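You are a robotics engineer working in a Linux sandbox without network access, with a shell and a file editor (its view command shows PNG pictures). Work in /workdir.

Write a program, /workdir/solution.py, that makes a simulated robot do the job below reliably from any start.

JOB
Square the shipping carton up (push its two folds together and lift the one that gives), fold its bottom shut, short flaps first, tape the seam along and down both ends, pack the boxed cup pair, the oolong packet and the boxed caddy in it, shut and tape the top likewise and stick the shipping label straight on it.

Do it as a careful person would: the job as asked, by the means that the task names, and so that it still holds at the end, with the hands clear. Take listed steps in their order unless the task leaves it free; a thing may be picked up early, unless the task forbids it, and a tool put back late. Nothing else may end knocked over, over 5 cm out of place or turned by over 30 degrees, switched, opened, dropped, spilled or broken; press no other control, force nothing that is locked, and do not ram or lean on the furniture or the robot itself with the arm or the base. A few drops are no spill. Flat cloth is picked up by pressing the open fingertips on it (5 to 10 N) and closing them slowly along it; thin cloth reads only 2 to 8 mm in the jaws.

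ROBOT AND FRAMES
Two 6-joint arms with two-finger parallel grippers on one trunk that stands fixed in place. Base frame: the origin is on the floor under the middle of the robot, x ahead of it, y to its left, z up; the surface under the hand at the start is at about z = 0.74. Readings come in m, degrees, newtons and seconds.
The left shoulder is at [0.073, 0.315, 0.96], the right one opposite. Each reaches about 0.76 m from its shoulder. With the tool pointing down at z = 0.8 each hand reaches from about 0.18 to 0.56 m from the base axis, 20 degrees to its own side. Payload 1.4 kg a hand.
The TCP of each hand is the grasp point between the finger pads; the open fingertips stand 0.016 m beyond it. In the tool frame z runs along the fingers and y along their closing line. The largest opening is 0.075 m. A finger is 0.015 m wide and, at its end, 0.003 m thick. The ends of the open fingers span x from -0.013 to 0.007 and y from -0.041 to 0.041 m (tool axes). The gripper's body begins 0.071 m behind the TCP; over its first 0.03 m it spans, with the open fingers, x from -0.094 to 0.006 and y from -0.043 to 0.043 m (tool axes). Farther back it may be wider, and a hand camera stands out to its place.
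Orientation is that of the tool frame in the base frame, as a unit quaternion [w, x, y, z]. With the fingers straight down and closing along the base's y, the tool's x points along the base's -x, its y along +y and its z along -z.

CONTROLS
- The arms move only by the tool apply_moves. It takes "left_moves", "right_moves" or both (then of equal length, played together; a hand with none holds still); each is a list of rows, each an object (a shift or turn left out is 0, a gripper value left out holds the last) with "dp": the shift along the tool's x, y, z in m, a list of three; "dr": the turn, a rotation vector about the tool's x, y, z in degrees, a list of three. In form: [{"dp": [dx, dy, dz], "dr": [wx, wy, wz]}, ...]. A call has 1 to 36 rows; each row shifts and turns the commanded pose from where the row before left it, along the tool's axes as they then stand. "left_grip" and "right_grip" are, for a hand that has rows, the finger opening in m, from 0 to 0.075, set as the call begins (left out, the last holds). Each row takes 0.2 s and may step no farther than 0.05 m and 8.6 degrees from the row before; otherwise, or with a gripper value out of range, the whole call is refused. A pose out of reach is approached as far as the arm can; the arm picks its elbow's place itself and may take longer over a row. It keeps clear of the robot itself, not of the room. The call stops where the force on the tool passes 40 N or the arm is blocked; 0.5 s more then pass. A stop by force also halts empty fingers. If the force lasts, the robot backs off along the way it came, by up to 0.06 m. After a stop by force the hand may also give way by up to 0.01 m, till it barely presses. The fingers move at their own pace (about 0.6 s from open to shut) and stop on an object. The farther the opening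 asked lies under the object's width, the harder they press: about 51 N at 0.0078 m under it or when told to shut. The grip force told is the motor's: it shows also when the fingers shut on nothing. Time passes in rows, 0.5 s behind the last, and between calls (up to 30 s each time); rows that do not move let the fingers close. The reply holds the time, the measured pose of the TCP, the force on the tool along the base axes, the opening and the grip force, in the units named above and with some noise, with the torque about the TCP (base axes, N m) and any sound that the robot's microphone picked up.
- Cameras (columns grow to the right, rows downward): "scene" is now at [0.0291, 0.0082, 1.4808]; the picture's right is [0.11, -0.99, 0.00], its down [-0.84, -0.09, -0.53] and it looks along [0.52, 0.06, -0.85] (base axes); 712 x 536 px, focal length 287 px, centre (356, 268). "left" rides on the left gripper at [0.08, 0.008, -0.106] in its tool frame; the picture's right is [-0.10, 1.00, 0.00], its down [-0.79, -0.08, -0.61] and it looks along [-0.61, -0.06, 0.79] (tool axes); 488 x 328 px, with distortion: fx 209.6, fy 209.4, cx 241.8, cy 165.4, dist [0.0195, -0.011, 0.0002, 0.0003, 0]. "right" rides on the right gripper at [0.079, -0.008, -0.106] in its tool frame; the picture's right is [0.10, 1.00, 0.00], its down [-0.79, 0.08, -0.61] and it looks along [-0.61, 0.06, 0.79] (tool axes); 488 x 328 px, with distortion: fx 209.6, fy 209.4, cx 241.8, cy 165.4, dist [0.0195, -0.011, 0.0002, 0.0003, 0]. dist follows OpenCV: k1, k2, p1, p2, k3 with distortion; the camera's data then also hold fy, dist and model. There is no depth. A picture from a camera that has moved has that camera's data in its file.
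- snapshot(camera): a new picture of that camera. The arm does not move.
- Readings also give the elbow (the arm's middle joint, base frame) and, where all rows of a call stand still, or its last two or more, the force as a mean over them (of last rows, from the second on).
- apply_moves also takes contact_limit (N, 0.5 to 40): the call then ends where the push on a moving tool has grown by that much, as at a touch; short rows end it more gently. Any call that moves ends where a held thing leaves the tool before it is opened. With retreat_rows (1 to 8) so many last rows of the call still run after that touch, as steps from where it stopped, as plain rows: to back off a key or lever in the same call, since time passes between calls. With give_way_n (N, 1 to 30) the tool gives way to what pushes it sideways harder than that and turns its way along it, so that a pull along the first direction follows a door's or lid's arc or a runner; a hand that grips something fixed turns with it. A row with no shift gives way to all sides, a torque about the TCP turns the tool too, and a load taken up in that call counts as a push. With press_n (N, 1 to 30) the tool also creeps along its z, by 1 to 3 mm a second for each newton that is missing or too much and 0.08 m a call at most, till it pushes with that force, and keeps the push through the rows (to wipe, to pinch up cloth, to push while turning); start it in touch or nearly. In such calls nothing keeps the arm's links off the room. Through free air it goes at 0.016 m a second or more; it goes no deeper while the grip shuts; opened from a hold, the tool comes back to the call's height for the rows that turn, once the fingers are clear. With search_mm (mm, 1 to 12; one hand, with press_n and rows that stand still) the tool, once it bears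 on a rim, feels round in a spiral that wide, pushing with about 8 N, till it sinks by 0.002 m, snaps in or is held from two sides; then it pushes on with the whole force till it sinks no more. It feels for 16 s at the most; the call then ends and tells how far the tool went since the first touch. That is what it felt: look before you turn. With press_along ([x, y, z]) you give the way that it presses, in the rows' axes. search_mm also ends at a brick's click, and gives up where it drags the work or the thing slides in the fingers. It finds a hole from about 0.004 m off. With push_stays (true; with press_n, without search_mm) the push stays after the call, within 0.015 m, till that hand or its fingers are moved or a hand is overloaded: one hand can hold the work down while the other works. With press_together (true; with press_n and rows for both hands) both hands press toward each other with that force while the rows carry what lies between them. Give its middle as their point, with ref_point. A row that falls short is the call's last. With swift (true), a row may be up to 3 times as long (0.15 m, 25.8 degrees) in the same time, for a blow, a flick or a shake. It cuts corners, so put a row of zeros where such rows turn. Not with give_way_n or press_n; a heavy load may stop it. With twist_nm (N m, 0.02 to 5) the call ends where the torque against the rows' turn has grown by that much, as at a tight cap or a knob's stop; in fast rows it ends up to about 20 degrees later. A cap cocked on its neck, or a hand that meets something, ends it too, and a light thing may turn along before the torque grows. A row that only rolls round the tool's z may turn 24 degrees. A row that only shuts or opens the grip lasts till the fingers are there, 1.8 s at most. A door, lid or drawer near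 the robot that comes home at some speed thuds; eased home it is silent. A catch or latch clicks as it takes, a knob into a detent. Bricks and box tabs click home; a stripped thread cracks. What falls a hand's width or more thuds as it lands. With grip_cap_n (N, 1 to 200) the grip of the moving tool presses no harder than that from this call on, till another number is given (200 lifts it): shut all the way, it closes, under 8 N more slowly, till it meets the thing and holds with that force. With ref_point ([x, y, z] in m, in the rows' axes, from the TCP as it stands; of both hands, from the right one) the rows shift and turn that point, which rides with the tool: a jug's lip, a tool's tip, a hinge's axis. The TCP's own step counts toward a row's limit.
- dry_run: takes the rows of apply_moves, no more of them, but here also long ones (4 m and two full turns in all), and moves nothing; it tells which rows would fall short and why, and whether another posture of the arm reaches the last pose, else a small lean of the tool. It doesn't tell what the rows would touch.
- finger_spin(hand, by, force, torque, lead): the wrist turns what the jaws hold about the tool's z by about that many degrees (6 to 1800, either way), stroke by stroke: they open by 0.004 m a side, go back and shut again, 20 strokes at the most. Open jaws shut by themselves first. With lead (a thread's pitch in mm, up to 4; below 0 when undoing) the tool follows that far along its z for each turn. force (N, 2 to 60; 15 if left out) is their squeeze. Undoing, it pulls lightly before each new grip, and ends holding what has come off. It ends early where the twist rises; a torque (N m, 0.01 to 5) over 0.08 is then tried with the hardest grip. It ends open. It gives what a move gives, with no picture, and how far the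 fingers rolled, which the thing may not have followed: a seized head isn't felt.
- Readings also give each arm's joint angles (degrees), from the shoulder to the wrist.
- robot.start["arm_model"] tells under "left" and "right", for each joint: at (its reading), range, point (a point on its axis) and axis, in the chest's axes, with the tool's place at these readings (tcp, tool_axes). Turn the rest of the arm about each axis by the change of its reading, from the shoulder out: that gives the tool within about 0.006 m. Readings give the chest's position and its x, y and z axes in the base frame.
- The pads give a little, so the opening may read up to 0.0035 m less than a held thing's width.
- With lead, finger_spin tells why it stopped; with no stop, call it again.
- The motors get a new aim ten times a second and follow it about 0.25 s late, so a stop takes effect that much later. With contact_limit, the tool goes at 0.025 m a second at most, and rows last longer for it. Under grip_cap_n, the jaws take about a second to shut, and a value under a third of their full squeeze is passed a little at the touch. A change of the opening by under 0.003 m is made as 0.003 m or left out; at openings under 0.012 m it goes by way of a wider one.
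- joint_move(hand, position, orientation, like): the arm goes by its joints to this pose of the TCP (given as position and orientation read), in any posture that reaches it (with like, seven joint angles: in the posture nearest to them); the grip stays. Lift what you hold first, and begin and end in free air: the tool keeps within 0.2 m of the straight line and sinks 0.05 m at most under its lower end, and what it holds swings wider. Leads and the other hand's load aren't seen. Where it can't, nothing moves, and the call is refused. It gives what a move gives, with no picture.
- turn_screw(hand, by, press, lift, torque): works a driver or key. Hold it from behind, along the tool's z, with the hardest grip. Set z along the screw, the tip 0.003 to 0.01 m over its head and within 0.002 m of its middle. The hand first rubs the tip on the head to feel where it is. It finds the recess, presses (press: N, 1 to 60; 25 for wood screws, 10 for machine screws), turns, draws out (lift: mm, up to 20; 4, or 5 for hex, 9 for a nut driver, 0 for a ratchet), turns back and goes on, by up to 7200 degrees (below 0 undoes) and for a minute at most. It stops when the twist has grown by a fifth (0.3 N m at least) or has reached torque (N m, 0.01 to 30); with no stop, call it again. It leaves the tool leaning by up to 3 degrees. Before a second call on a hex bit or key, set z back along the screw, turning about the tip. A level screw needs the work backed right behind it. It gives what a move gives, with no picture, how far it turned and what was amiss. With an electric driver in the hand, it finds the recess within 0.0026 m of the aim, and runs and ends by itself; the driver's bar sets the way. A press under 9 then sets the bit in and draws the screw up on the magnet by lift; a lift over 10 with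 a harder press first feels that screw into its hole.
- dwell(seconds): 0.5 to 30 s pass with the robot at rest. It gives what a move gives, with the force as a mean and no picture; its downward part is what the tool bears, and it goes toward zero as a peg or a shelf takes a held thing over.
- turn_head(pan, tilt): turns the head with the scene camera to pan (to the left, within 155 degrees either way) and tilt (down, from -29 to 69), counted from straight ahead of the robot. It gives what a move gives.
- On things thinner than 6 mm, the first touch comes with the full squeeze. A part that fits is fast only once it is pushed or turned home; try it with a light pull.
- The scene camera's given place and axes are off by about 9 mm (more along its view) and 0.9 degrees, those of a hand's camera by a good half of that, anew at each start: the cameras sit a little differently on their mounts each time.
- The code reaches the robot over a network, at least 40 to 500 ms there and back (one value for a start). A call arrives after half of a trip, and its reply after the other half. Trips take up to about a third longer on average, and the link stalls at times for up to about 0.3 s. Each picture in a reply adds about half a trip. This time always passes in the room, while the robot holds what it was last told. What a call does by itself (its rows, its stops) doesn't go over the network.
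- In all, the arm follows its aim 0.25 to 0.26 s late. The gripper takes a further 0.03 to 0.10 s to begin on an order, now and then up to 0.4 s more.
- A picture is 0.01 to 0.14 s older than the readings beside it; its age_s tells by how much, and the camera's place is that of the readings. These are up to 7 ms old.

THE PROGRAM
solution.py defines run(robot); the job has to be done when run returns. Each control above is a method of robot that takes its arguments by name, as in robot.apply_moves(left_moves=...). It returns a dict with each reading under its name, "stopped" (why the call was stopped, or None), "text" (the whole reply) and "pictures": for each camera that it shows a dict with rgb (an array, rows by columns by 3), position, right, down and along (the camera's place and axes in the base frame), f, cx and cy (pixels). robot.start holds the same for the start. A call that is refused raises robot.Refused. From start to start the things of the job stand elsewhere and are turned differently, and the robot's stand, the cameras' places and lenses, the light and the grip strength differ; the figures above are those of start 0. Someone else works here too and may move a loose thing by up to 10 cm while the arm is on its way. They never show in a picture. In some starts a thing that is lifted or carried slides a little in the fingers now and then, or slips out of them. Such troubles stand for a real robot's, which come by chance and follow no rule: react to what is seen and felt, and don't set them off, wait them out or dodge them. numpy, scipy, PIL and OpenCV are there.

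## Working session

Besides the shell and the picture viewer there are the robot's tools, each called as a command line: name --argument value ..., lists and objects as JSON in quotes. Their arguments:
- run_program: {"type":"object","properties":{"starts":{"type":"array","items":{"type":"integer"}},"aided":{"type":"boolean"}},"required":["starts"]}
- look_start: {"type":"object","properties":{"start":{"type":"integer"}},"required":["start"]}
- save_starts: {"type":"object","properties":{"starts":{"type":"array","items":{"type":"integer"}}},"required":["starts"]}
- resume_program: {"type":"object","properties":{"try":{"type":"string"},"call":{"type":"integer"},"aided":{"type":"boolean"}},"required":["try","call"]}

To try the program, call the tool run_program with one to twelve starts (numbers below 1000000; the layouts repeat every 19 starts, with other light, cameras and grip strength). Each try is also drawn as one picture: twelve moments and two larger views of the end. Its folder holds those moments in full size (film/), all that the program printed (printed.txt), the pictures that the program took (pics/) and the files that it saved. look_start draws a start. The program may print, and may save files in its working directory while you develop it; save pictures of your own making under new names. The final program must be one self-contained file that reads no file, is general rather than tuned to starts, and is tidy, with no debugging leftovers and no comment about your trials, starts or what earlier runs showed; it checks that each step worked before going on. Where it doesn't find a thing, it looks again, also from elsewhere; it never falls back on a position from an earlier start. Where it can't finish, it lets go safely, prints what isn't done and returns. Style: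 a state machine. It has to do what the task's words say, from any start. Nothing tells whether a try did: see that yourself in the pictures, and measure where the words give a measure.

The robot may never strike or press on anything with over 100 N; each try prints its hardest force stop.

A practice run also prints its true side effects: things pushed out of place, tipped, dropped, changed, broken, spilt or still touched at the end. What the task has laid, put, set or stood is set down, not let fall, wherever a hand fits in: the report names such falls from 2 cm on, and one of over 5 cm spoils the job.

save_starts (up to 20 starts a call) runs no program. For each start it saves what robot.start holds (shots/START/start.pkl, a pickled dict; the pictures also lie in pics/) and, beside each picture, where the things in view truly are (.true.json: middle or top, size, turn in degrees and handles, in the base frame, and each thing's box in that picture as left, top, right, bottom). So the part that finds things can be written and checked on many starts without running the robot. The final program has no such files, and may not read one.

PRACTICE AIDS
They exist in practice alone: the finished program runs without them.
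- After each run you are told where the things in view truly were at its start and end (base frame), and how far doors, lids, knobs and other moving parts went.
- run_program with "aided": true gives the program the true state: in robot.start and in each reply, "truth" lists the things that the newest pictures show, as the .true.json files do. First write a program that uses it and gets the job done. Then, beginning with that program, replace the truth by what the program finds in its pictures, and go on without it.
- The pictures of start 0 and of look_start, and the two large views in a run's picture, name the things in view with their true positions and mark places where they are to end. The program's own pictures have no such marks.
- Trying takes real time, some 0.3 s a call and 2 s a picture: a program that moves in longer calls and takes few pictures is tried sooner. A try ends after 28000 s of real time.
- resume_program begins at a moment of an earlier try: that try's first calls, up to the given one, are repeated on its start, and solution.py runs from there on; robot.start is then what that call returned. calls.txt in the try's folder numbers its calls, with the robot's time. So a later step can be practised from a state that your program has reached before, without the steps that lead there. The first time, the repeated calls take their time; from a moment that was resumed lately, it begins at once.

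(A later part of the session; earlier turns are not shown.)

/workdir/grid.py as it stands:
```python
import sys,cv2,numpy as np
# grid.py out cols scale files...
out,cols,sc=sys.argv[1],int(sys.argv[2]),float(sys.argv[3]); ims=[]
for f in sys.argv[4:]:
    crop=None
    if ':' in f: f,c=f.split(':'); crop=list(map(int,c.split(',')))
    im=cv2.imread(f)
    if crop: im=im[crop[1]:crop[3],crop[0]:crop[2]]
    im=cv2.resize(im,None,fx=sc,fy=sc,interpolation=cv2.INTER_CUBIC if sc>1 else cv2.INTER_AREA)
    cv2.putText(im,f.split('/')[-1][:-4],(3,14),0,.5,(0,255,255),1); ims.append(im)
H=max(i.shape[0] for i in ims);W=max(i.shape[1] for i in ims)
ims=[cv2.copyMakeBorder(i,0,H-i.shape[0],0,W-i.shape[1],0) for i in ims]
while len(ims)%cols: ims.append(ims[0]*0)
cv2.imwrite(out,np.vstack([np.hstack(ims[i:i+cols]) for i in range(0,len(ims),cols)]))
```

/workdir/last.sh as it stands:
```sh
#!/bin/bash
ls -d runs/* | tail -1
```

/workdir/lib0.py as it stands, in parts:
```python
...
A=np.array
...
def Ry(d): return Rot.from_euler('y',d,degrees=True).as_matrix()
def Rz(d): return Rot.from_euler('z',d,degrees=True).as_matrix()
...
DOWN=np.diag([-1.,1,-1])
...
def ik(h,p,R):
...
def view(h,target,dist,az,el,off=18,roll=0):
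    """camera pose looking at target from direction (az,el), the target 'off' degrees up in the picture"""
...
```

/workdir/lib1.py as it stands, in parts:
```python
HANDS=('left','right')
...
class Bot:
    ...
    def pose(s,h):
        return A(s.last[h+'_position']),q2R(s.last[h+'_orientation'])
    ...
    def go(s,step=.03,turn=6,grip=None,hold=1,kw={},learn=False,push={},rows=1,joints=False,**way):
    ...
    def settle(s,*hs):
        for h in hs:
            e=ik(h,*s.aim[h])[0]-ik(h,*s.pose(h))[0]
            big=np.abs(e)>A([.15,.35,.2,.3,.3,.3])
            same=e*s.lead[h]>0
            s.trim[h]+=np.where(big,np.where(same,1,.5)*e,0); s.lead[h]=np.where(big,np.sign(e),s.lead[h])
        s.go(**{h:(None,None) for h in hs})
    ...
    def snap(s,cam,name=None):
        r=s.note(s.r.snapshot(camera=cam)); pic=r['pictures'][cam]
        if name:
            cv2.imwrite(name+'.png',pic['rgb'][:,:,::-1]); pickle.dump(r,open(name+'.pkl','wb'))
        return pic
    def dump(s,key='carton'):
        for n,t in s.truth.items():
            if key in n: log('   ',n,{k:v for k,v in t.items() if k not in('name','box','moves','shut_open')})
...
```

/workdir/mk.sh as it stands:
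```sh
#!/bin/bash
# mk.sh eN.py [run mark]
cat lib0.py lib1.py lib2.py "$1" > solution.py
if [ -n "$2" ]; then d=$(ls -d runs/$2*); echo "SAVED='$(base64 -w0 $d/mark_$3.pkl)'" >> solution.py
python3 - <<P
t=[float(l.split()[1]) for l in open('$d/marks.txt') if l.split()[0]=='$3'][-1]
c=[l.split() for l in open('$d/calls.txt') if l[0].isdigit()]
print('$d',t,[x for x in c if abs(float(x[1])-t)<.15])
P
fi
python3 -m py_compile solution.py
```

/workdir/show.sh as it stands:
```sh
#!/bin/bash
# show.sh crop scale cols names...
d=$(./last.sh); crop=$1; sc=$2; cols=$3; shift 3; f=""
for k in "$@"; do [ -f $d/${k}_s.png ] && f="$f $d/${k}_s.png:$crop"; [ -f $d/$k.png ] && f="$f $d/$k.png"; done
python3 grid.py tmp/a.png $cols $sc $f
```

```bash
cd /workdir; cut -c1-230 $(./last.sh)/log.txt | head -60; ./show.sh 200,110,520,380 1.3 4 f g15 g45 g90
```

```text
   CARTON dright front c [0.362, 0.032, 0.859] yaw -93.0 tilt 90 |in [0.434, 0.029, 0.901] -93.0 | bbf=-1 btf=1 bw=92 fbf=-1 ftf=0 lbf=102 ltf=1 lw=87 rbf=133 rtf=0 rw=87
   CARTON e front c [0.362, 0.031, 0.859] yaw -93.0 tilt 90 |in [0.434, 0.027, 0.901] -93.0 | bbf=-1 bw=92 fbf=-1 ftf=0 lbf=68 ltf=1 lw=87 rbf=78 rtf=0 rw=87
   CARTON dleft front c [0.363, 0.031, 0.859] yaw -93.0 tilt 90 |in [0.434, 0.028, 0.901] -93.0 | bbf=-1 btf=1 bw=92 fbf=-1 ftf=0 lbf=131 ltf=1 lw=87 rbf=107 rtf=0 rw=87
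   CARTON e front c [0.363, 0.032, 0.859] yaw -93.0 tilt 90 |in [0.435, 0.028, 0.901] -93.0 | bbf=-1 bw=92 fbf=-1 ftf=0 lbf=78 ltf=1 lw=87 rbf=78 rtf=0 rw=87
   CARTON dright front c [0.364, 0.033, 0.859] yaw -93.0 tilt 90 | bbf=-1 btf=1 bw=92 fbf=-1 ftf=0 lbf=104 ltf=1 lw=87 rbf=134 rtf=0 rw=87
   CARTON e front c [0.364, 0.03, 0.859] yaw -93.0 tilt 90 |in [0.435, 0.026, 0.901] -93.0 | bbf=-1 bw=92 fbf=-1 ftf=0 lbf=78 ltf=1 lw=87 rbf=80 rtf=0 rw=87
   CARTON None front c [0.364, 0.03, 0.859] yaw -93.0 tilt 90 |in [0.435, 0.026, 0.901] -93.0 | bbf=-1 bw=92 fbf=-1 ftf=0 lbf=78 ltf=1 lw=87 rbf=80 rtf=0 rw=87
MARK a 185.4
   CARTON None front c [0.364, 0.03, 0.859] yaw -93.0 tilt 90 |in [0.435, 0.026, 0.901] -93.0 | bbf=-1 bw=92 fbf=-1 ftf=0 lbf=78 ltf=1 lw=87 rbf=80 rtf=0 rw=87
[0.435 0.026 0.   ] -3.0 -2.700000000000003
t208.8 l [0.3398 0.0438 0.9697] e [-3  1  2] [-0.1 -0.1 -0.5] F [ 1.1 -0.2  1.1] w 0.0
t208.8 r [0.5244 0.0058 0.9685] e [-2  3  0] [-0.2 -0.2  0.5] F [ 0.3 -1.2  1.8] w 0.0
t209.8 l [0.3432 0.0426 0.968 ] e [0 0 0] [-0.1  0.1  0.2] F [-3.1  1.1 -0.4] w 0.0
t209.8 r [0.527  0.0031 0.9651] e [ 0  0 -3] [-0.4  0.1 -0. ] F [-2.3 -0.2  1.4] w 0.0
   CARTON f front c [0.363, 0.03, 0.859] yaw -93.0 tilt 90 |in [0.435, 0.026, 0.901] -93.0 | bbf=0 btf=0 bw=92 fbf=0 ftf=0 lbf=78 ltf=1 lw=87 rbf=80 rw=87
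t211.4 l [0.3696 0.044  0.9692] e [-3  3 -1] [0.  1.  0.6] F [-5.7  1.6  0.2] w 0.0
t211.4 r [ 0.5046 -0.0042  0.9623] e [ 8 -8 -7] [-1.1 -0.3 -0.9] F [ 7.1 -2.   1.1] w 0.0
   CARTON g15 front c [0.364, 0.036, 0.859] yaw -106.0 tilt 90 |in [0.434, 0.017, 0.901] -106.0 | bbf=9 btf=0 bw=89 fbf=10 ftf=0 lbf=78 lw=91 rbf=80 rw=91
t213.1 l [0.3811 0.0413 0.966 ] e [-19   2  10] [-1.9  5.3 -0. ] F [-10.7   6.1   6.3] w 0.0
t213.1 r [ 0.4989 -0.0093  0.9614] e [ 30 -15   5] [-1.  -6.1 -3.2] F [10.4 -3.7  3.3] w 0.0
   CARTON g45 front c [0.369, 0.034, 0.859] yaw -107.0 tilt 90 |in [0.438, 0.013, 0.901] -107.0 | bbf=17 btf=0 bw=90 fbf=16 ftf=-1 lbf=79 lw=89 rbf=80 rw=89
t214.8 l [0.3911 0.0377 0.9623] e [-27  -1  31] [-3.5  6.8 -0.7] F [-13.2   7.2  15.9] w 0.0
t214.8 r [ 0.508  -0.0121  0.9625] e [ 56 -19  32] [  0.4 -13.7  -5.3] F [11.7 -5.5  6.7] w 0.0
   CARTON g75 front c [0.377, 0.032, 0.858] yaw -107.0 tilt 90 | bbf=18 btf=7 bw=90 fbf=18 ftf=-8 lbf=80 ltf=1 lw=89 rbf=80 rw=89
t216.1 l [0.3935 0.036  0.9452] e [-28  -3  29] [-4.6  7.  -1.5] F [-8.4  6.3 16.2] w 0.0
t216.1 r [ 0.5157 -0.0139  0.9585] e [ 68 -21  43] [  0.6 -16.   -6.6] F [ 6.8 -6.8 10.9] w 0.0
   CARTON g90 front c [0.386, 0.031, 0.858] yaw -108.0 tilt 90 | bbf=19 bw=90 fbf=20 ftf=-11 lbf=80 ltf=1 lw=89 rbf=80 rtf=0 rw=89
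MARK b 216.1
```

View /workdir/tmp/a.png

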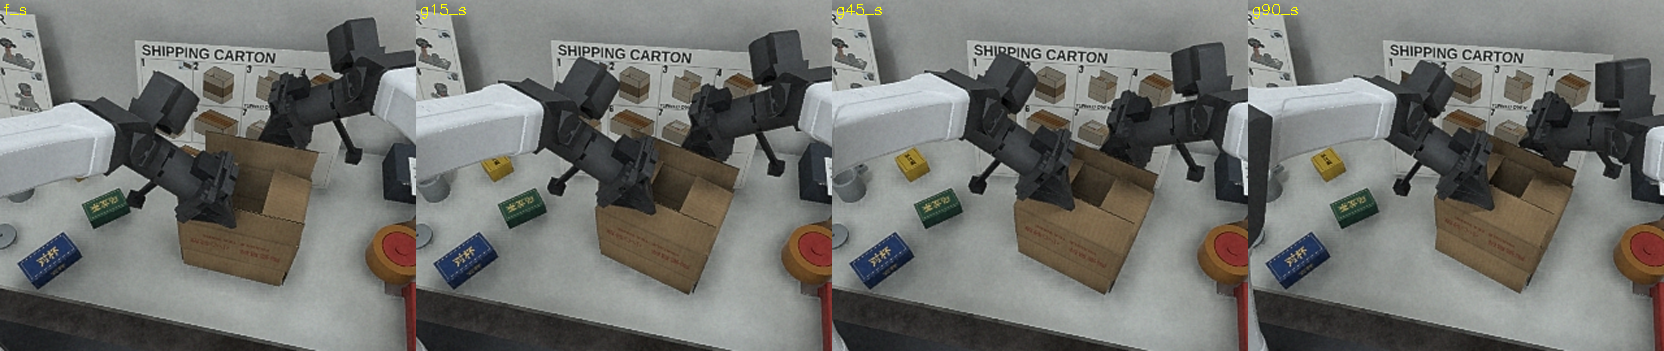

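```bash
cd /workdir; cat > e15.py <<'E'
def run(robot):
    b=Bot(robot)
    P=A([.36,.1,.93])
    k=0
    for R,w in((Ry(-20)@DOWN,.075),(Ry(-20)@Rz(-90)@DOWN,.075),(Ry(-20)@Rz(-90)@DOWN,0),(Ry(-20)@Rz(90)@DOWN,0)):
        T=P+R@[-.02,0,-.07]
        p,Q=view('right',T,.27,-95,8,16,0)
        b.go(joints=True,left=(P,R),right=(p,Q),grip={'left':w,'right':.075}); b.settle(*HANDS)
        b.snap('right','v%d'%k); pickle.dump(b.pose('left'),open('p%d.pkl'%k,'wb')); k+=1
    b.snap('left','own')
E
./mk.sh e15.py; python3 -c "
from lib0 import *
for roll in (0,45,90,-45,-90,180):
  for az in (-95,-110,-130): print(roll,az,ik('right',*view('right',[.35,.1,.99],.27,az,8,16,roll)))"
```

```text
0 -95 (array([ 27.6255,  -3.506 , 108.2673,  31.8523,  42.9315, -32.0234]), np.float64(40.93147722192945))
0 -110 (array([ 37.1185, -16.5665, 121.7269,  19.005 ,  61.8156, -12.0356]), np.float64(53.273090081861156))
0 -130 (array([ 57.417 , -22.2322, 126.4907,  15.616 ,  96.4003,   9.4024]), np.float64(48.509314821188326))
45 -95 (array([ 19.2114,  20.9266,  85.9739,  55.357 ,  24.0013, -15.5325]), np.float64(22.001295126364017))
45 -110 (array([ 21.739 ,  -0.7561, 115.8941,  19.428 ,  33.5097,  15.7705]), np.float64(31.509742621662348))
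45 -130 (array([ 33.9997, -21.2348, 136.6115,   1.1047,  60.3215,  41.3091]), np.float64(38.388544238787006))
90 -95 (array([15.4011, 39.7137, 79.1828, 72.211 ,  7.5334, -2.5157]), np.float64(5.5333610924611465))
90 -110 (array([ 15.7764,  12.1344, 130.5169, -24.3088,  15.7228,  71.2469]), np.float64(13.722845980723159))
90 -130 (array([ 24.4404,  -5.8899, 156.5144, -49.771 ,  43.0955,  90.7165]), np.float64(18.485612220754206))
-45 -95 (array([ 40.0826, -24.4971, 137.323 ,   2.7939,  63.9248, -55.6146]), np.float64(37.67704323197128))
-45 -110 (array([ 58.9061, -27.5424, 139.6779,   0.8077,  94.9143, -41.6351]), np.float64(35.322089984114854))
-45 -130 (array([ 79.3887, -14.8465, 129.6693,   6.34  , 131.3623, -21.9293]), np.float64(45.33068788319545))
-90 -95 (array([ 46.6187, -22.3102, 165.6837, -45.5847,  73.6276, -89.4633]), np.float64(9.316326410401103))
-90 -110 (array([ 70.5683, -18.7187, 163.7131, -46.9193, 112.2323, -84.1825]), np.float64(11.286890351574499))
-90 -130 (array([ 88.6341,   0.0207, 146.5999, -41.7084, 149.6501, -74.3128]), np.float64(28.349907096652657))
180 -95 (array([  21.9926,   55.6582,  143.3594, -137.1689,   30.0591, -149.424 ]), np.float64(-49.16889621085511))
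180 -110 (array([  33.6607,   56.0058,  158.2206, -141.0187,   54.885 , -164.427 ]), np.float64(-53.0187036650002))
180 -130 (array([  61.3524,   58.3209,  162.9114, -145.1661,  101.0666, -177.0011]), np.float64(-59.00110538530859))
```

```bash
cd /workdir && ls && cat lib0.py && cat lib1.py
```

```text
__pycache__
e1.py
e10.py
e11.py
e12.py
e13.py
e14.py
e15.py
e2.py
e3.py
e4.py
e5.py
e6.py
e7.py
e8.py
e9.py
grid.py
kin.py
last.sh
lib0.py
lib1.py
lib2.py
mk.sh
pics
rect.py
runs
shots
show.sh
solution.py
start0
t.py
tmp
import math, json, pickle
import numpy as np
import cv2
from scipy.spatial.transform import Rotation as Rot
np.set_printoptions(precision=4, suppress=True, linewidth=170)
A=np.array
def Rx(d): return Rot.from_euler('x',d,degrees=True).as_matrix()
def Ry(d): return Rot.from_euler('y',d,degrees=True).as_matrix()
def Rz(d): return Rot.from_euler('z',d,degrees=True).as_matrix()
def unit(v):
    v=np.asarray(v,float); return v/np.linalg.norm(v)
def q2R(q): return Rot.from_quat([q[1],q[2],q[3],q[0]]).as_matrix()
def R2q(R):
    q=Rot.from_matrix(R).as_quat(); return [float(q[3]),float(q[0]),float(q[1]),float(q[2])]
def rvec(R): return Rot.from_matrix(R).as_rotvec(degrees=True)
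def rmat(v): return Rot.from_rotvec(v,degrees=True).as_matrix()
DOWN=np.diag([-1.,1,-1])
SIDE={'left':1,'right':-1}
LIM=A([[-148,173],[-88,118],[2,175],[-88,88],[2,178],[-118,118]],float)
def fk(h,q,full=False):
    s=SIDE[h]
    R=Rz(-s*q[0]); p=A([.06,.3*s,.96])+R@[.02,0,0]; pts=[p]
    R=R@Ry(q[1]); p=p+R@[0,0,.264]; pts.append(p)
    R=R@Ry(q[2]); p=p+R@[-.06,0,.245]; pts.append(p)
    R=R@Ry(q[3]); p=p+R@[0,0,.074]; pts.append(p)
    R=R@Rx(-s*q[4])@Ry(q[5])@Rx(90*s)
    p=p+R@[.044,0,.1663]; pts.append(p)
    return (p,R,pts) if full else (p,R)
def ik(h,p,R):
    s=SIDE[h]
    w=np.asarray(p)-R@[.044,0,.1663]-[.06,.3*s,.96]
    az=math.degrees(math.atan2(w[1],w[0]))
    M=Rz(-az)@R@Rx(-90*s)
    b=math.degrees(math.acos(np.clip(M[1,1],-1,1)))
    sg=-s
    a=math.degrees(math.atan2(sg*M[0,1],sg*M[2,1])); c=math.degrees(math.atan2(sg*M[1,0],-sg*M[1,2]))
    if a<-60: a+=360
    r=math.hypot(w[0],w[1])-.02-.074*math.sin(math.radians(a)); z=w[2]-.074*math.cos(math.radians(a))
    l1,l2=.264,math.hypot(.06,.245); d=math.hypot(r,z)
    ce=(d*d-l1*l1-l2*l2)/(2*l1*l2)
    e=math.acos(np.clip(ce,-1,1))
    q2=math.degrees(math.atan2(r,z)-math.atan2(l2*math.sin(e),l1+l2*math.cos(e)))
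    q3=math.degrees(e+math.atan2(.06,.245))
    q=A([-s*az,q2,q3,a-q2-q3,b,c])
    m=min((q-LIM[:,0]).min(),(LIM[:,1]-q).min(),(l1+l2-d)*1000)
    return q,m
def look_R(h,along,up=(0,0,1)):
    s=SIDE[h]
    Ct=A([[-.1*s,1,0],[-.79,-.08*s,-.61],[-.61,-.06*s,.79]]).T
    u,_,vt=np.linalg.svd(Ct); Ct=u@vt
    z=unit(along); x=unit(np.cross(z,up)); y=np.cross(z,x)
    return np.column_stack([x,y,z])@Ct.T
def look_pose(h,eye,target,up=None):
    d=A(target,float)-eye
    R=look_R(h,d,(0,0,-1) if up is None else up)
    return A(eye)-R@[.08,.008*SIDE[h],-.106],R
def view(h,target,dist,az,el,off=18,roll=0):
    """camera pose looking at target from direction (az,el), the target 'off' degrees up in the picture"""
    d=-A([math.cos(math.radians(el))*math.cos(math.radians(az)),math.cos(math.radians(el))*math.sin(math.radians(az)),math.sin(math.radians(el))])
    eye=A(target)-dist*d
    s=SIDE[h]
    Ct=A([[-.1*s,1,0],[-.79,-.08*s,-.61],[-.61,-.06*s,.79]]).T
    u,_,vt=np.linalg.svd(Ct); Ct=u@vt
    x=A([math.sin(math.radians(az)),-math.cos(math.radians(az)),0]); y=np.cross(d,x)
    R=np.column_stack([x,y,d])@Rz(roll)@Rx(-off)@Ct.T
    return eye-R@[.08,.008*s,-.106],R
class Cam:
    def __init__(s,pic):
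        s.p=A(pic['position'],float); R=np.column_stack([pic['right'],pic['down'],pic['along']]).astype(float)
        u,_,vt=np.linalg.svd(R); s.R=u@vt
        s.K=A([[pic['f'],0,pic['cx']],[0,pic.get('fy',pic['f']),pic['cy']],[0,0,1.]]); s.d=A(pic.get('dist',[0.]*5),float); s.rgb=pic.get('rgb')
    def proj(s,P):
        c=(np.atleast_2d(P)-s.p)@s.R; x=c[:,:2]/c[:,2:]; r2=(x*x).sum(1,keepdims=True)
        x=x*(1+s.d[0]*r2+s.d[1]*r2*r2)
        return x*[s.K[0,0],s.K[1,1]]+s.K[:2,2]
    def ray(s,uv):
        x=cv2.undistortPoints(A(uv,float).reshape(-1,1,2),s.K,s.d)[:,0]
        return np.c_[x,np.ones(len(x))]@s.R.T
    def onz(s,uv,z):
        d=s.ray(uv); return s.p+d*((z-s.p[2])/d[:,2:])
    def moved(s,x):
        import copy
        c=copy.copy(s); c.p=s.p+x[:3]; c.R=rmat(x[3:6])@s.R; return c
def corners(t):
    return A(t['centre'])+A([[i,j,k] for i in(-.5,.5) for j in(-.5,.5) for k in(-.5,.5)])*t['size']@Rz(t['yaw']).T
def jac(h,q):
    """columns: m per degree, degrees per degree"""
    p,R=fk(h,q); J=np.zeros((6,6))
    for j in range(6):
        d=np.zeros(6); d[j]=.01; p2,R2=fk(h,q+d); J[:3,j]=(p2-p)/.01; J[3:,j]=rvec(R2@R.T)/.01
    return J
HANDS=('left','right')
_LOG=open('log.txt','w')
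def log(*a): print(*a,file=_LOG,flush=True)
TIP=A([-.003,0,.016])
def tip(p,R,t=TIP): return (A(p,float)-R@t,R)
KP=A([80,80,80,10,10,10.])
class Bot:
    def __init__(s,robot):
        s.r=robot; s.last=robot.start; s.truth={}; s.note(robot.start); s.quiet=False
        s.cmd={}; s.aim={}; s.lead={}; s.trim={}; s.band={}; s.push={}; s.at={h:TIP for h in HANDS}
        for h in HANDS:
            s.sync(h); s.trim[h]=np.zeros(6); s.band[h]=A([.35,1.3,.95,.9,.85,.85])
        s.v={}
        if globals().get('SAVED'):
            import base64
            s.__dict__.update(pickle.loads(base64.b64decode(SAVED)))
    def mark(s,name):
        pickle.dump({k:v for k,v in s.__dict__.items() if k not in('r','last')},open('mark_%s.pkl'%name,'wb'))
        open('marks.txt','a').write('%s %.3f\n'%(name,s.last['time'])); log('MARK',name,s.last['time'])
    def sync(s,h):
        s.cmd[h]=s.pose(h); s.aim[h]=s.pose(h); s.lead[h]=np.zeros(6); s.push[h]=np.zeros(3)
    def note(s,r):
        s.last={**s.last,**r}
        for l in r['text'].split('\n'):
            if not l.startswith(('time','left_','right_','chest','head pan','left joints allow','right joints allow','pictures','taken','stops so')) and l.strip(): log('  >>',l)
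        for t in r.get('truth',[]) or []: s.truth[t['name']]=t
        return r
    def pose(s,h):
        return A(s.last[h+'_position']),q2R(s.last[h+'_orientation'])
    def force(s,h): return A(s.last[h+'_ft_force'])
    def q(s,h): return np.delete(s.last[h+'_joint angles'],2)
    def interp(s,a,b,n):
        v=rvec(a[1].T@b[1])
        return [(a[0]+(b[0]-a[0])*k/n,a[1]@rmat(v*k/n)) for k in range(1,n+1)]
    def nsteps(s,a,b,step,turn):
        return max(1,int(math.ceil(max(np.linalg.norm(b[0]-a[0])/step,np.linalg.norm(rvec(a[1].T@b[1]))/turn))))
    def play(s,paths,grip=None,push={},hold=0,**kw):
        out={h:[] for h in paths}; prev={h:s.cmd[h] for h in paths}; qs={h:ik(h,*s.aim[h])[0] for h in paths}; moved={}
        N=len(next(iter(paths.values())))
        for k in range(N):
            nx={}
            for h,path in paths.items():
                q,m=ik(h,*path[k]); dq=q-qs[h]; qs[h]=q
                if m<-1.5: raise RuntimeError('IK %s %d %s %s %.1f'%(h,k,path[k][0],q,m))
                s.lead[h]+=(np.sign(dq)-s.lead[h])*np.minimum(1,np.abs(dq)/.12)
                F=s.push[h]+(A(push.get(h,s.push[h]))-s.push[h])*min(1,(k+1)/max(1,N-hold)); ff=0
                if F.any():
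                    J=jac(h,q); J[:3]*=180/np.pi; ff=np.degrees(J.T@np.r_[F,np.cross(path[k][1]@s.at[h],F)]/KP)
                nx[h]=fk(h,np.clip(q+ff+s.lead[h]*s.band[h]+s.trim[h],LIM[:,0]+.5,LIM[:,1]-.5))
            n=max(s.nsteps(prev[h],nx[h],.049,8.5) for h in paths)
            for h in paths: out[h]+=s.interp(prev[h],nx[h],n); prev[h]=nx[h]
        for h in paths: s.aim[h]=paths[h][-1]; s.push[h]=A(push.get(h,s.push[h]),float)
        n=len(next(iter(out.values()))); size=int(math.ceil(n/math.ceil(n/36))); s.cut=False
        for i in range(0,n,size):
            args=dict(kw)
            for h,path in out.items():
                rows=[]; p0,R0=s.cmd[h]
                for p,R in path[i:i+size]:
                    rows.append({'dp':[float(x) for x in R0.T@(p-p0)],'dr':[float(x) for x in rvec(R0.T@R)]}); p0,R0=p,R
                args[h+'_moves']=rows; s.cmd[h]=(p0,R0)
                if grip and h in grip: args[h+'_grip']=grip[h]
            r=s.note(s.r.apply_moves(**args))
            if r['stopped'] or 'out of reach' in r['text']:
                for h in paths: s.sync(h)
                s.cut=True
                break
        return r
    def go(s,step=.03,turn=6,grip=None,hold=1,kw={},learn=False,push={},rows=1,joints=False,**way):
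        way={h:(w if isinstance(w,list) else [w]) for h,w in way.items()}
        cur={h:s.aim[h] for h in way}; paths={h:[] for h in way}
        for k in range(max(len(w) for w in way.values())):
            tg={}
            for h,w in way.items():
                p,R=w[min(k,len(w)-1)]
                tg[h]=(cur[h][0] if p is None else A(p,float),cur[h][1] if R is None else R)
            n=max(rows,*[s.nsteps(cur[h],tg[h],step,turn) for h in way])
            qq={h:(ik(h,*cur[h])[0],ik(h,*tg[h])[0]) for h in way}
            if joints: n=max(n,*[int(np.abs(b-a).max()/turn)+1 for a,b in qq.values()])
            for h in way:
                seg=s.interp(cur[h],tg[h],n); cur[h]=tg[h]; a,b=qq[h]
                paths[h]+=[(p,fk(h,a+(b-a)*(i+1)/n)[1]) for i,(p,R) in enumerate(seg)] if joints else seg
        for h in way: paths[h]+=[cur[h]]*hold
        r=s.play(paths,grip,push,hold,**kw)
        for h in way:
            if not s.quiet: s.show(h)
            if learn and not s.cut: s.learn(h)
        return r
    def learn(s,h,gain=.5):
        e=np.clip(ik(h,*s.aim[h])[0]-ik(h,*s.pose(h))[0],-3,3)
        s.trim[h]+=gain*e*np.abs(s.lead[h])
    def settle(s,*hs):
        for h in hs:
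            e=ik(h,*s.aim[h])[0]-ik(h,*s.pose(h))[0]
            big=np.abs(e)>A([.15,.35,.2,.3,.3,.3])
            same=e*s.lead[h]>0
            s.trim[h]+=np.where(big,np.where(same,1,.5)*e,0); s.lead[h]=np.where(big,np.sign(e),s.lead[h])
        s.go(**{h:(None,None) for h in hs})
    def show(s,h):
        p,R=s.pose(h); c=s.aim[h]
        log('t%.1f'%s.last['time'],h[0],p,'e',np.round((p-c[0])*1000).astype(int),np.round(rvec(R@c[1].T),1),'F',s.force(h),'w',s.last[h+'_width'])
    def rel(s,h,d): return (s.aim[h][0]+d,None)
    def snap(s,cam,name=None):
        r=s.note(s.r.snapshot(camera=cam)); pic=r['pictures'][cam]
        if name:
            cv2.imwrite(name+'.png',pic['rgb'][:,:,::-1]); pickle.dump(r,open(name+'.pkl','wb'))
        return pic
    def dump(s,key='carton'):
        for n,t in s.truth.items():
            if key in n: log('   ',n,{k:v for k,v in t.items() if k not in('name','box','moves','shut_open')})
    def carton(s,name=None,cams=('scene',)):
        s.truth={}
        for c in cams: s.snap(c,name and name+'_'+c[0])
        t=s.truth; o=''
        if 'shipping carton' in t: c=t['shipping carton']; o+='front c %s yaw %s tilt %s |'%(c['centre'],c['yaw'],c['tilt'])
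        if 'shipping carton inside' in t: c=t['shipping carton inside']; o+='in %s %s |'%(c['top'],c['yaw'])
        for n in sorted(t):
            if n.startswith('shipping carton ') and 'now' in t[n]: o+=' %s=%d'%(''.join(w[0] for w in n.split()[2:]),t[n]['now'])
        log('   CARTON',name,o)
```

```bash
cd /workdir && cat lib2.py && cat mk.sh last.sh show.sh && cat e15.py && cat e9.py e10.py && ls runs
```

```text
def square(b,zl=.7425,zr=.750):
    RL=Rx(-42)@DOWN; RR=Rx(42)@DOWN
    b.carton(); c=b.truth['shipping carton']; X,Y,_=c['centre']; Z=Rz(c['yaw']+90); C=A([X,Y,0])
    L=tip(C+Z@[0,.112,.77],Z@RL); Rr=tip(C+Z@[0,-.252,.77],Z@RR)
    b.go(left=[([X,Y+.13,.9],RL),L],right=[([X,Y-.24,.9],RR),Rr],grip={'left':0,'right':0})
    b.quiet=True
    b.settle('left','right')
    b.go(step=.005,left=b.rel('left',[0,0,zl-.77]),right=b.rel('right',[0,0,zr-.77]))
    b.settle('left','right')
    b.quiet=False
    b.go(step=.005,left=b.rel('left',Z@[0,-.01,0]),right=b.rel('right',Z@[0,.01,0]))
    b.go(rows=3,left=(None,None),right=(None,None),push={'left':Z@[0,-6,0],'right':Z@[0,6,0]})
    b.go(step=.005,right=b.rel('right',[0,0,.015]))
    for F in (14,22):
        b.go(rows=4,left=(None,None),right=(None,None),push={'left':Z@[0,-F,-.05*F],'right':Z@[0,F,0]}); b.carton()
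        if b.cut or b.truth['shipping carton left wall']['now']>5: break
    return C,Z
def roll_poses(c,half,phi,Z=np.eye(3),s=72,t=35):
    return {h:tip(A(c)+Z@[0,sg*half,0],Z@Ry(-t)@Rx(-sg*s)@DOWN@Rz(-sg*phi)) for h,sg in SIDE.items()}
def multi(ps): return {h:[p[h] for p in ps] for h in HANDS}
def side_R(h,s,t=0,Z=np.eye(3)):
    sg=SIDE[h]; return Z@Ry(-t)@Rx(-sg*s)@Rz(-sg*90)@DOWN
def true_box(b):
    b.carton(); t=b.truth['shipping carton']; w=b.truth.get('shipping carton left wall') or b.truth.get('shipping carton right wall')
    c=b.truth['shipping carton inside']; sk=(w['now']-90) if w else 0
    return A([*c['top'][:2],0]),c['yaw']+90,sk
def short_at(C,Z,h,a,r=.06,s=45,t=0,off=.003):
    sg=SIDE[h]; a=math.radians(a)
    return tip(C+Z@[0,sg*(.102-r*math.sin(a)+off*math.cos(a)),r*math.cos(a)+off*math.sin(a)],side_R(h,s,t,Z))
def long_at(C,Z,h,a,r=.055,y=.035,s=50,off=.006):
    sg=SIDE[h]; a=math.radians(a)
    return tip(C+Z@[-sg*(.072-r*math.sin(a)+off*math.cos(a)),sg*y,.004+r*math.cos(a)+off*math.sin(a)*.5],side_R(h,s,0,Z))
#!/bin/bash
# mk.sh eN.py [run mark]
cat lib0.py lib1.py lib2.py "$1" > solution.py
if [ -n "$2" ]; then d=$(ls -d runs/$2*); echo "SAVED='$(base64 -w0 $d/mark_$3.pkl)'" >> solution.py
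python3 - <<P
t=[float(l.split()[1]) for l in open('$d/marks.txt') if l.split()[0]=='$3'][-1]
c=[l.split() for l in open('$d/calls.txt') if l[0].isdigit()]
print('$d',t,[x for x in c if abs(float(x[1])-t)<.15])
P
fi
python3 -m py_compile solution.py
#!/bin/bash
ls -d runs/* | tail -1
#!/bin/bash
# show.sh crop scale cols names...
d=$(./last.sh); crop=$1; sc=$2; cols=$3; shift 3; f=""
for k in "$@"; do [ -f $d/${k}_s.png ] && f="$f $d/${k}_s.png:$crop"; [ -f $d/$k.png ] && f="$f $d/$k.png"; done
python3 grid.py tmp/a.png $cols $sc $f
def run(robot):
    b=Bot(robot)
    P=A([.36,.1,.93])
    k=0
    for R,w in((Ry(-20)@DOWN,.075),(Ry(-20)@Rz(-90)@DOWN,.075),(Ry(-20)@Rz(-90)@DOWN,0),(Ry(-20)@Rz(90)@DOWN,0)):
        T=P+R@[-.02,0,-.07]
        p,Q=view('right',T,.27,-95,8,16,0)
        b.go(joints=True,left=(P,R),right=(p,Q),grip={'left':w,'right':.075}); b.settle(*HANDS)
        b.snap('right','v%d'%k); pickle.dump(b.pose('left'),open('p%d.pkl'%k,'wb')); k+=1
    b.snap('left','own')
def run(robot):
    b=Bot(robot)
    C,Z=square(b)
    def at(th,r=.142,dy=0,tilt=42,t=TIP):
        a=math.radians(th); return tip(C+Z@[0,dy-.1-r*math.cos(a),.7435+r*math.sin(a)],Z@Rx(tilt)@DOWN,t)
    L0=b.aim['left'][0]
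    def step(th,F,dy=0,**k):
        t=math.radians(th); d=Z@unit([0,.2+.14*math.cos(t),-.14*math.sin(t)])
        g=k.pop('grip',None)
        b.go(step=.012,left=(L0+Z@[0,dy,0],None),right=at(th,dy=dy,**k),push={'left':-F*d*[1,1,0],'right':F*d},grip=g); b.carton('t%d'%th)
    for th,F in((12,14),(20,12),(30,9),(45,6),(60,4)): step(th,F)
    step(75,3,-.03,grip={'right':.035},t=A([-.003,0,.004]),r=.144)
    step(90,3,-.06,t=A([-.003,0,.004]),r=.144)
    step(112,2,-.09,t=A([-.003,0,.006]),r=.144)
    b.mark('a')
    b.snap('left','fork')
    b.go(step=.012,left=b.rel('left',[0,.02,.012]),right=at(120,.144,-.09,36,A([-.003,0,.008])),push={'left':[0,0,0],'right':[0,0,-5]}); b.carton()
    b.go(left=([.3,.4,.9],DOWN))
    for top in(130,150,170):
        b.go(step=.012,right=[at(th,.144,-.09,30,A([-.003,0,.01])) for th in range(120,top+1,10)],push={'right':[0,0,-3]}); b.carton('o%d'%top)
        if top==150: b.snap('left','fork2')
        b.go(step=.012,right=[at(th,.146,-.09,36,A([-.003,0,.008])) for th in range(top,115,-10)],push={'right':[0,0,-1]}); b.carton()
        if top<150: continue
        b.go(step=.012,right=[at(th,.15,-.09,42,A([-.003,0,.006])) for th in range(110,49,-10)],push={'right':[0,0,0]}); b.carton('r%d'%top)
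        robot.dwell(seconds=10); b.carton()
        break
    b.mark('b')
def run(robot):
    b=Bot(robot)
    c=A([.454,.045,.813]); ph=20
    b.go(grip={'left':0,'right':0},**multi([roll_poses(c+[0,0,.1],.16,ph),roll_poses(c,.125,ph)]))
    b.settle('left','right'); b.carton('a')
    b.go(step=.008,**roll_poses(c,.1035,ph))
    b.go(rows=3,left=(None,None),right=(None,None),push={'left':[0,-6,0],'right':[0,6,0]}); b.carton('b')
    c2=A([.42,.02,.90])
    b.go(step=.015,**roll_poses(c2,.1035,ph)); b.carton('c')
    b.go(turn=6,**multi([roll_poses(c2,.1035,ph+k) for k in (15,30,45)])); b.carton('d')
    b.go(turn=6,**multi([roll_poses(c2,.1035,ph+k) for k in (60,75,90)])); b.carton('e')
    b.mark('a')
    b.go(step=.008,**roll_poses(c2-[0,0,.043],.1035,ph+90)); b.carton('f')
    b.go(rows=3,left=(None,None),right=(None,None),push={'left':[0,0,0],'right':[0,0,0]})
    b.go(step=.01,**roll_poses(c2-[0,0,.043],.14,ph+90)); b.carton('g'); b.dump()
    b.mark('b')
002_start1
003_start17
004_start17
005_start17
006_start17
007_start17
007_start2
008_start17
009_start17
010_start2
011_start2
012_start2
013_start2
014_start2
015_start2
016_start2
017_start2
018_start2
019_start2
020_start2
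```

View /workdir/start0/pics/000_scene.png

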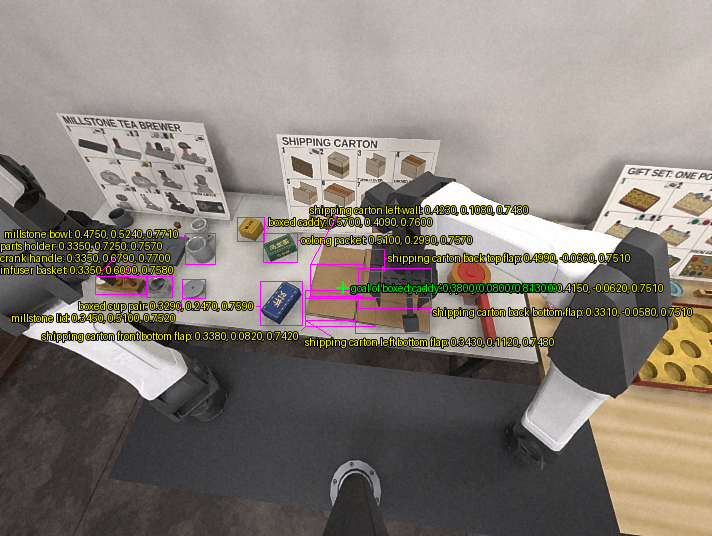

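run_program --starts '[2]' --aided true

```text
start 2: the program crashed; ended at 13 s after 9 calls; force stops 0; side effects: none; picture: runs/021_start2/film.png
truly, at the start (base frame, m): shipping carton middle [0.451, 0.109, 0.742], turned -90.0 degrees; boxed cup pair middle [0.312, 0.384, 0.759], turned -35.0 degrees; shipping carton inside top [0.408, 0.109, 0.813], turned -90.0 degrees; oolong packet middle [0.453, 0.318, 0.757], turned 132.0 degrees; boxed caddy middle [0.554, 0.417, 0.76], turned -129.0 degrees; shipping label middle [0.628, -0.335, 0.815], turned -90.0 degrees; shipping carton back bottom flap middle [0.366, -0.03, 0.751], turned to 0.0 degrees (shut 90.0, open 0.0); millstone lid middle [0.345, 0.51, 0.752], turned 90.0 degrees; shipping carton back wall middle [0.45, -0.031, 0.751], turned to 178.0 degrees (shut 90.0, open 0.0); shipping carton front bottom flap middle [0.367, 0.109, 0.742], turned to 0.0 degrees (shut 90.0, open 0.0); millstone bowl middle [0.475, 0.524, 0.771], turned -30.0 degrees; shipping carton left bottom flap middle [0.371, 0.14, 0.748], turned to 0.0 degrees (shut 90.0, open 0.0); shipping carton left wall middle [0.451, 0.139, 0.748], turned to 2.0 degrees (shut 90.0, open 0.0); infuser basket middle [0.335, 0.6, 0.758], turned 90.0 degrees; shipping carton back top flap middle [0.534, -0.031, 0.751], turned to 0.0 degrees (shut 90.0, open 0.0); shipping carton left top flap middle [0.531, 0.139, 0.748], turned to 0.0 degrees (shut 90.0, open 0.0)
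truly, at the end (base frame, m): shipping carton middle [0.451, 0.109, 0.742], turned -90.0 degrees; boxed cup pair middle [0.312, 0.384, 0.759], turned -35.0 degrees; shipping carton inside top [0.408, 0.109, 0.813], turned -90.0 degrees; oolong packet middle [0.453, 0.318, 0.757], turned 132.0 degrees; boxed caddy middle [0.554, 0.417, 0.76], turned -129.0 degrees; shipping carton left bottom flap middle [0.371, 0.14, 0.748], turned to 0.0 degrees (shut 90.0, open 0.0); shipping carton front bottom flap middle [0.367, 0.109, 0.742], turned to 0.0 degrees (shut 90.0, open 0.0); shipping carton left wall middle [0.451, 0.139, 0.748], turned to 2.0 degrees (shut 90.0, open 0.0); shipping carton back bottom flap middle [0.366, -0.03, 0.751], turned to 0.0 degrees (shut 90.0, open 0.0); shipping carton back wall middle [0.45, -0.031, 0.751], turned to 178.0 degrees (shut 90.0, open 0.0); shipping carton left top flap middle [0.531, 0.139, 0.748], turned to 0.0 degrees (shut 90.0, open 0.0); shipping carton front top flap middle [0.534, 0.109, 0.742], turned to 0.0 degrees (shut 90.0, open 0.0); shipping carton back top flap middle [0.534, -0.031, 0.751], turned to 0.0 degrees (shut 90.0, open 0.0); carton leaflet middle [0.656, 0.065, 0.886], turned -84.0 degrees; red tape gun middle [0.422, -0.293, 0.769], turned -1.0 degrees; millstone lid middle [0.345, 0.51, 0.752], turned 90.0 degrees
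truly, parts that move: shipping carton back bottom flap turns from 90 (shut) to 0 (open) degrees: 0 at the start, 0 to 0 on the way, 0 at the end; shipping carton back wall turns from 90 (shut) to 0 (open) degrees: 178 at the start, 178 to 178 on the way, 178 at the end; shipping carton front bottom flap turns from 90 (shut) to 0 (open) degrees: 0 at the start, 0 to 0 on the way, 0 at the end; shipping carton left bottom flap turns from 90 (shut) to 0 (open) degrees: 0 at the start, 0 to 0 on the way, 0 at the end; shipping carton left wall turns from 90 (shut) to 0 (open) degrees: 2 at the start, 2 to 2 on the way, 2 at the end; shipping carton back top flap turns from 90 (shut) to 0 (open) degrees: 0 at the start, 0 to 0 on the way, 0 at the end; shipping carton left top flap turns from 90 (shut) to 0 (open) degrees: 0 at the start, 0 to 0 on the way, 0 at the end; shipping carton front top flap turns from 90 (shut) to 0 (open) degrees: 0 at the start, 0 to 0 on the way, 0 at the end
Traceback (most recent call last):
  File "solution.py", line 249, in run
    b.go(joints=True,left=(P,R),right=(p,Q),grip={'left':w,'right':.075}); b.settle(*HANDS)
    ~~~~^^^^^^^^^^^^^^^^^^^^^^^^^^^^^^^^^^^^^^^^^^^^^^^^^^^^^^^^^^^^^^^^^
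  File "solution.py", line 174, in go
    r=s.play(paths,grip,push,hold,**kw)
  File "solution.py", line 135, in play
    if m<-1.5: raise RuntimeError('IK %s %d %s %s %.1f'%(h,k,path[k][0],q,m))
               ^^^^^^^^^^^^^^^^^^^^^^^^^^^^^^^^^^^^^^^^^^^^^^^^^^^^^^^^^^^^^^
RuntimeError: IK left 29 [0.36 0.1  0.93] [ 32.6864   0.8679 118.2836  43.8171 100.6439 121.0882] -3.1
```

```bash
cd /workdir && cat grid.py && d=runs/021_start2 && ls $d && python3 grid.py tmp/a.png 2 1.5 $d/v0.png $d/v1.png $d/v2.png
```

```text
import sys,cv2,numpy as np
# grid.py out cols scale files...
out,cols,sc=sys.argv[1],int(sys.argv[2]),float(sys.argv[3]); ims=[]
for f in sys.argv[4:]:
    crop=None
    if ':' in f: f,c=f.split(':'); crop=list(map(int,c.split(',')))
    im=cv2.imread(f)
    if crop: im=im[crop[1]:crop[3],crop[0]:crop[2]]
    im=cv2.resize(im,None,fx=sc,fy=sc,interpolation=cv2.INTER_CUBIC if sc>1 else cv2.INTER_AREA)
    cv2.putText(im,f.split('/')[-1][:-4],(3,14),0,.5,(0,255,255),1); ims.append(im)
H=max(i.shape[0] for i in ims);W=max(i.shape[1] for i in ims)
ims=[cv2.copyMakeBorder(i,0,H-i.shape[0],0,W-i.shape[1],0) for i in ims]
while len(ims)%cols: ims.append(ims[0]*0)
cv2.imwrite(out,np.vstack([np.hstack(ims[i:i+cols]) for i in range(0,len(ims),cols)]))
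calls.txt
film
film.png
log.txt
p0.pkl
p1.pkl
p2.pkl
pics
printed.txt
solution.py
v0.pkl
v0.png
v1.pkl
v1.png
v2.pkl
v2.png
```

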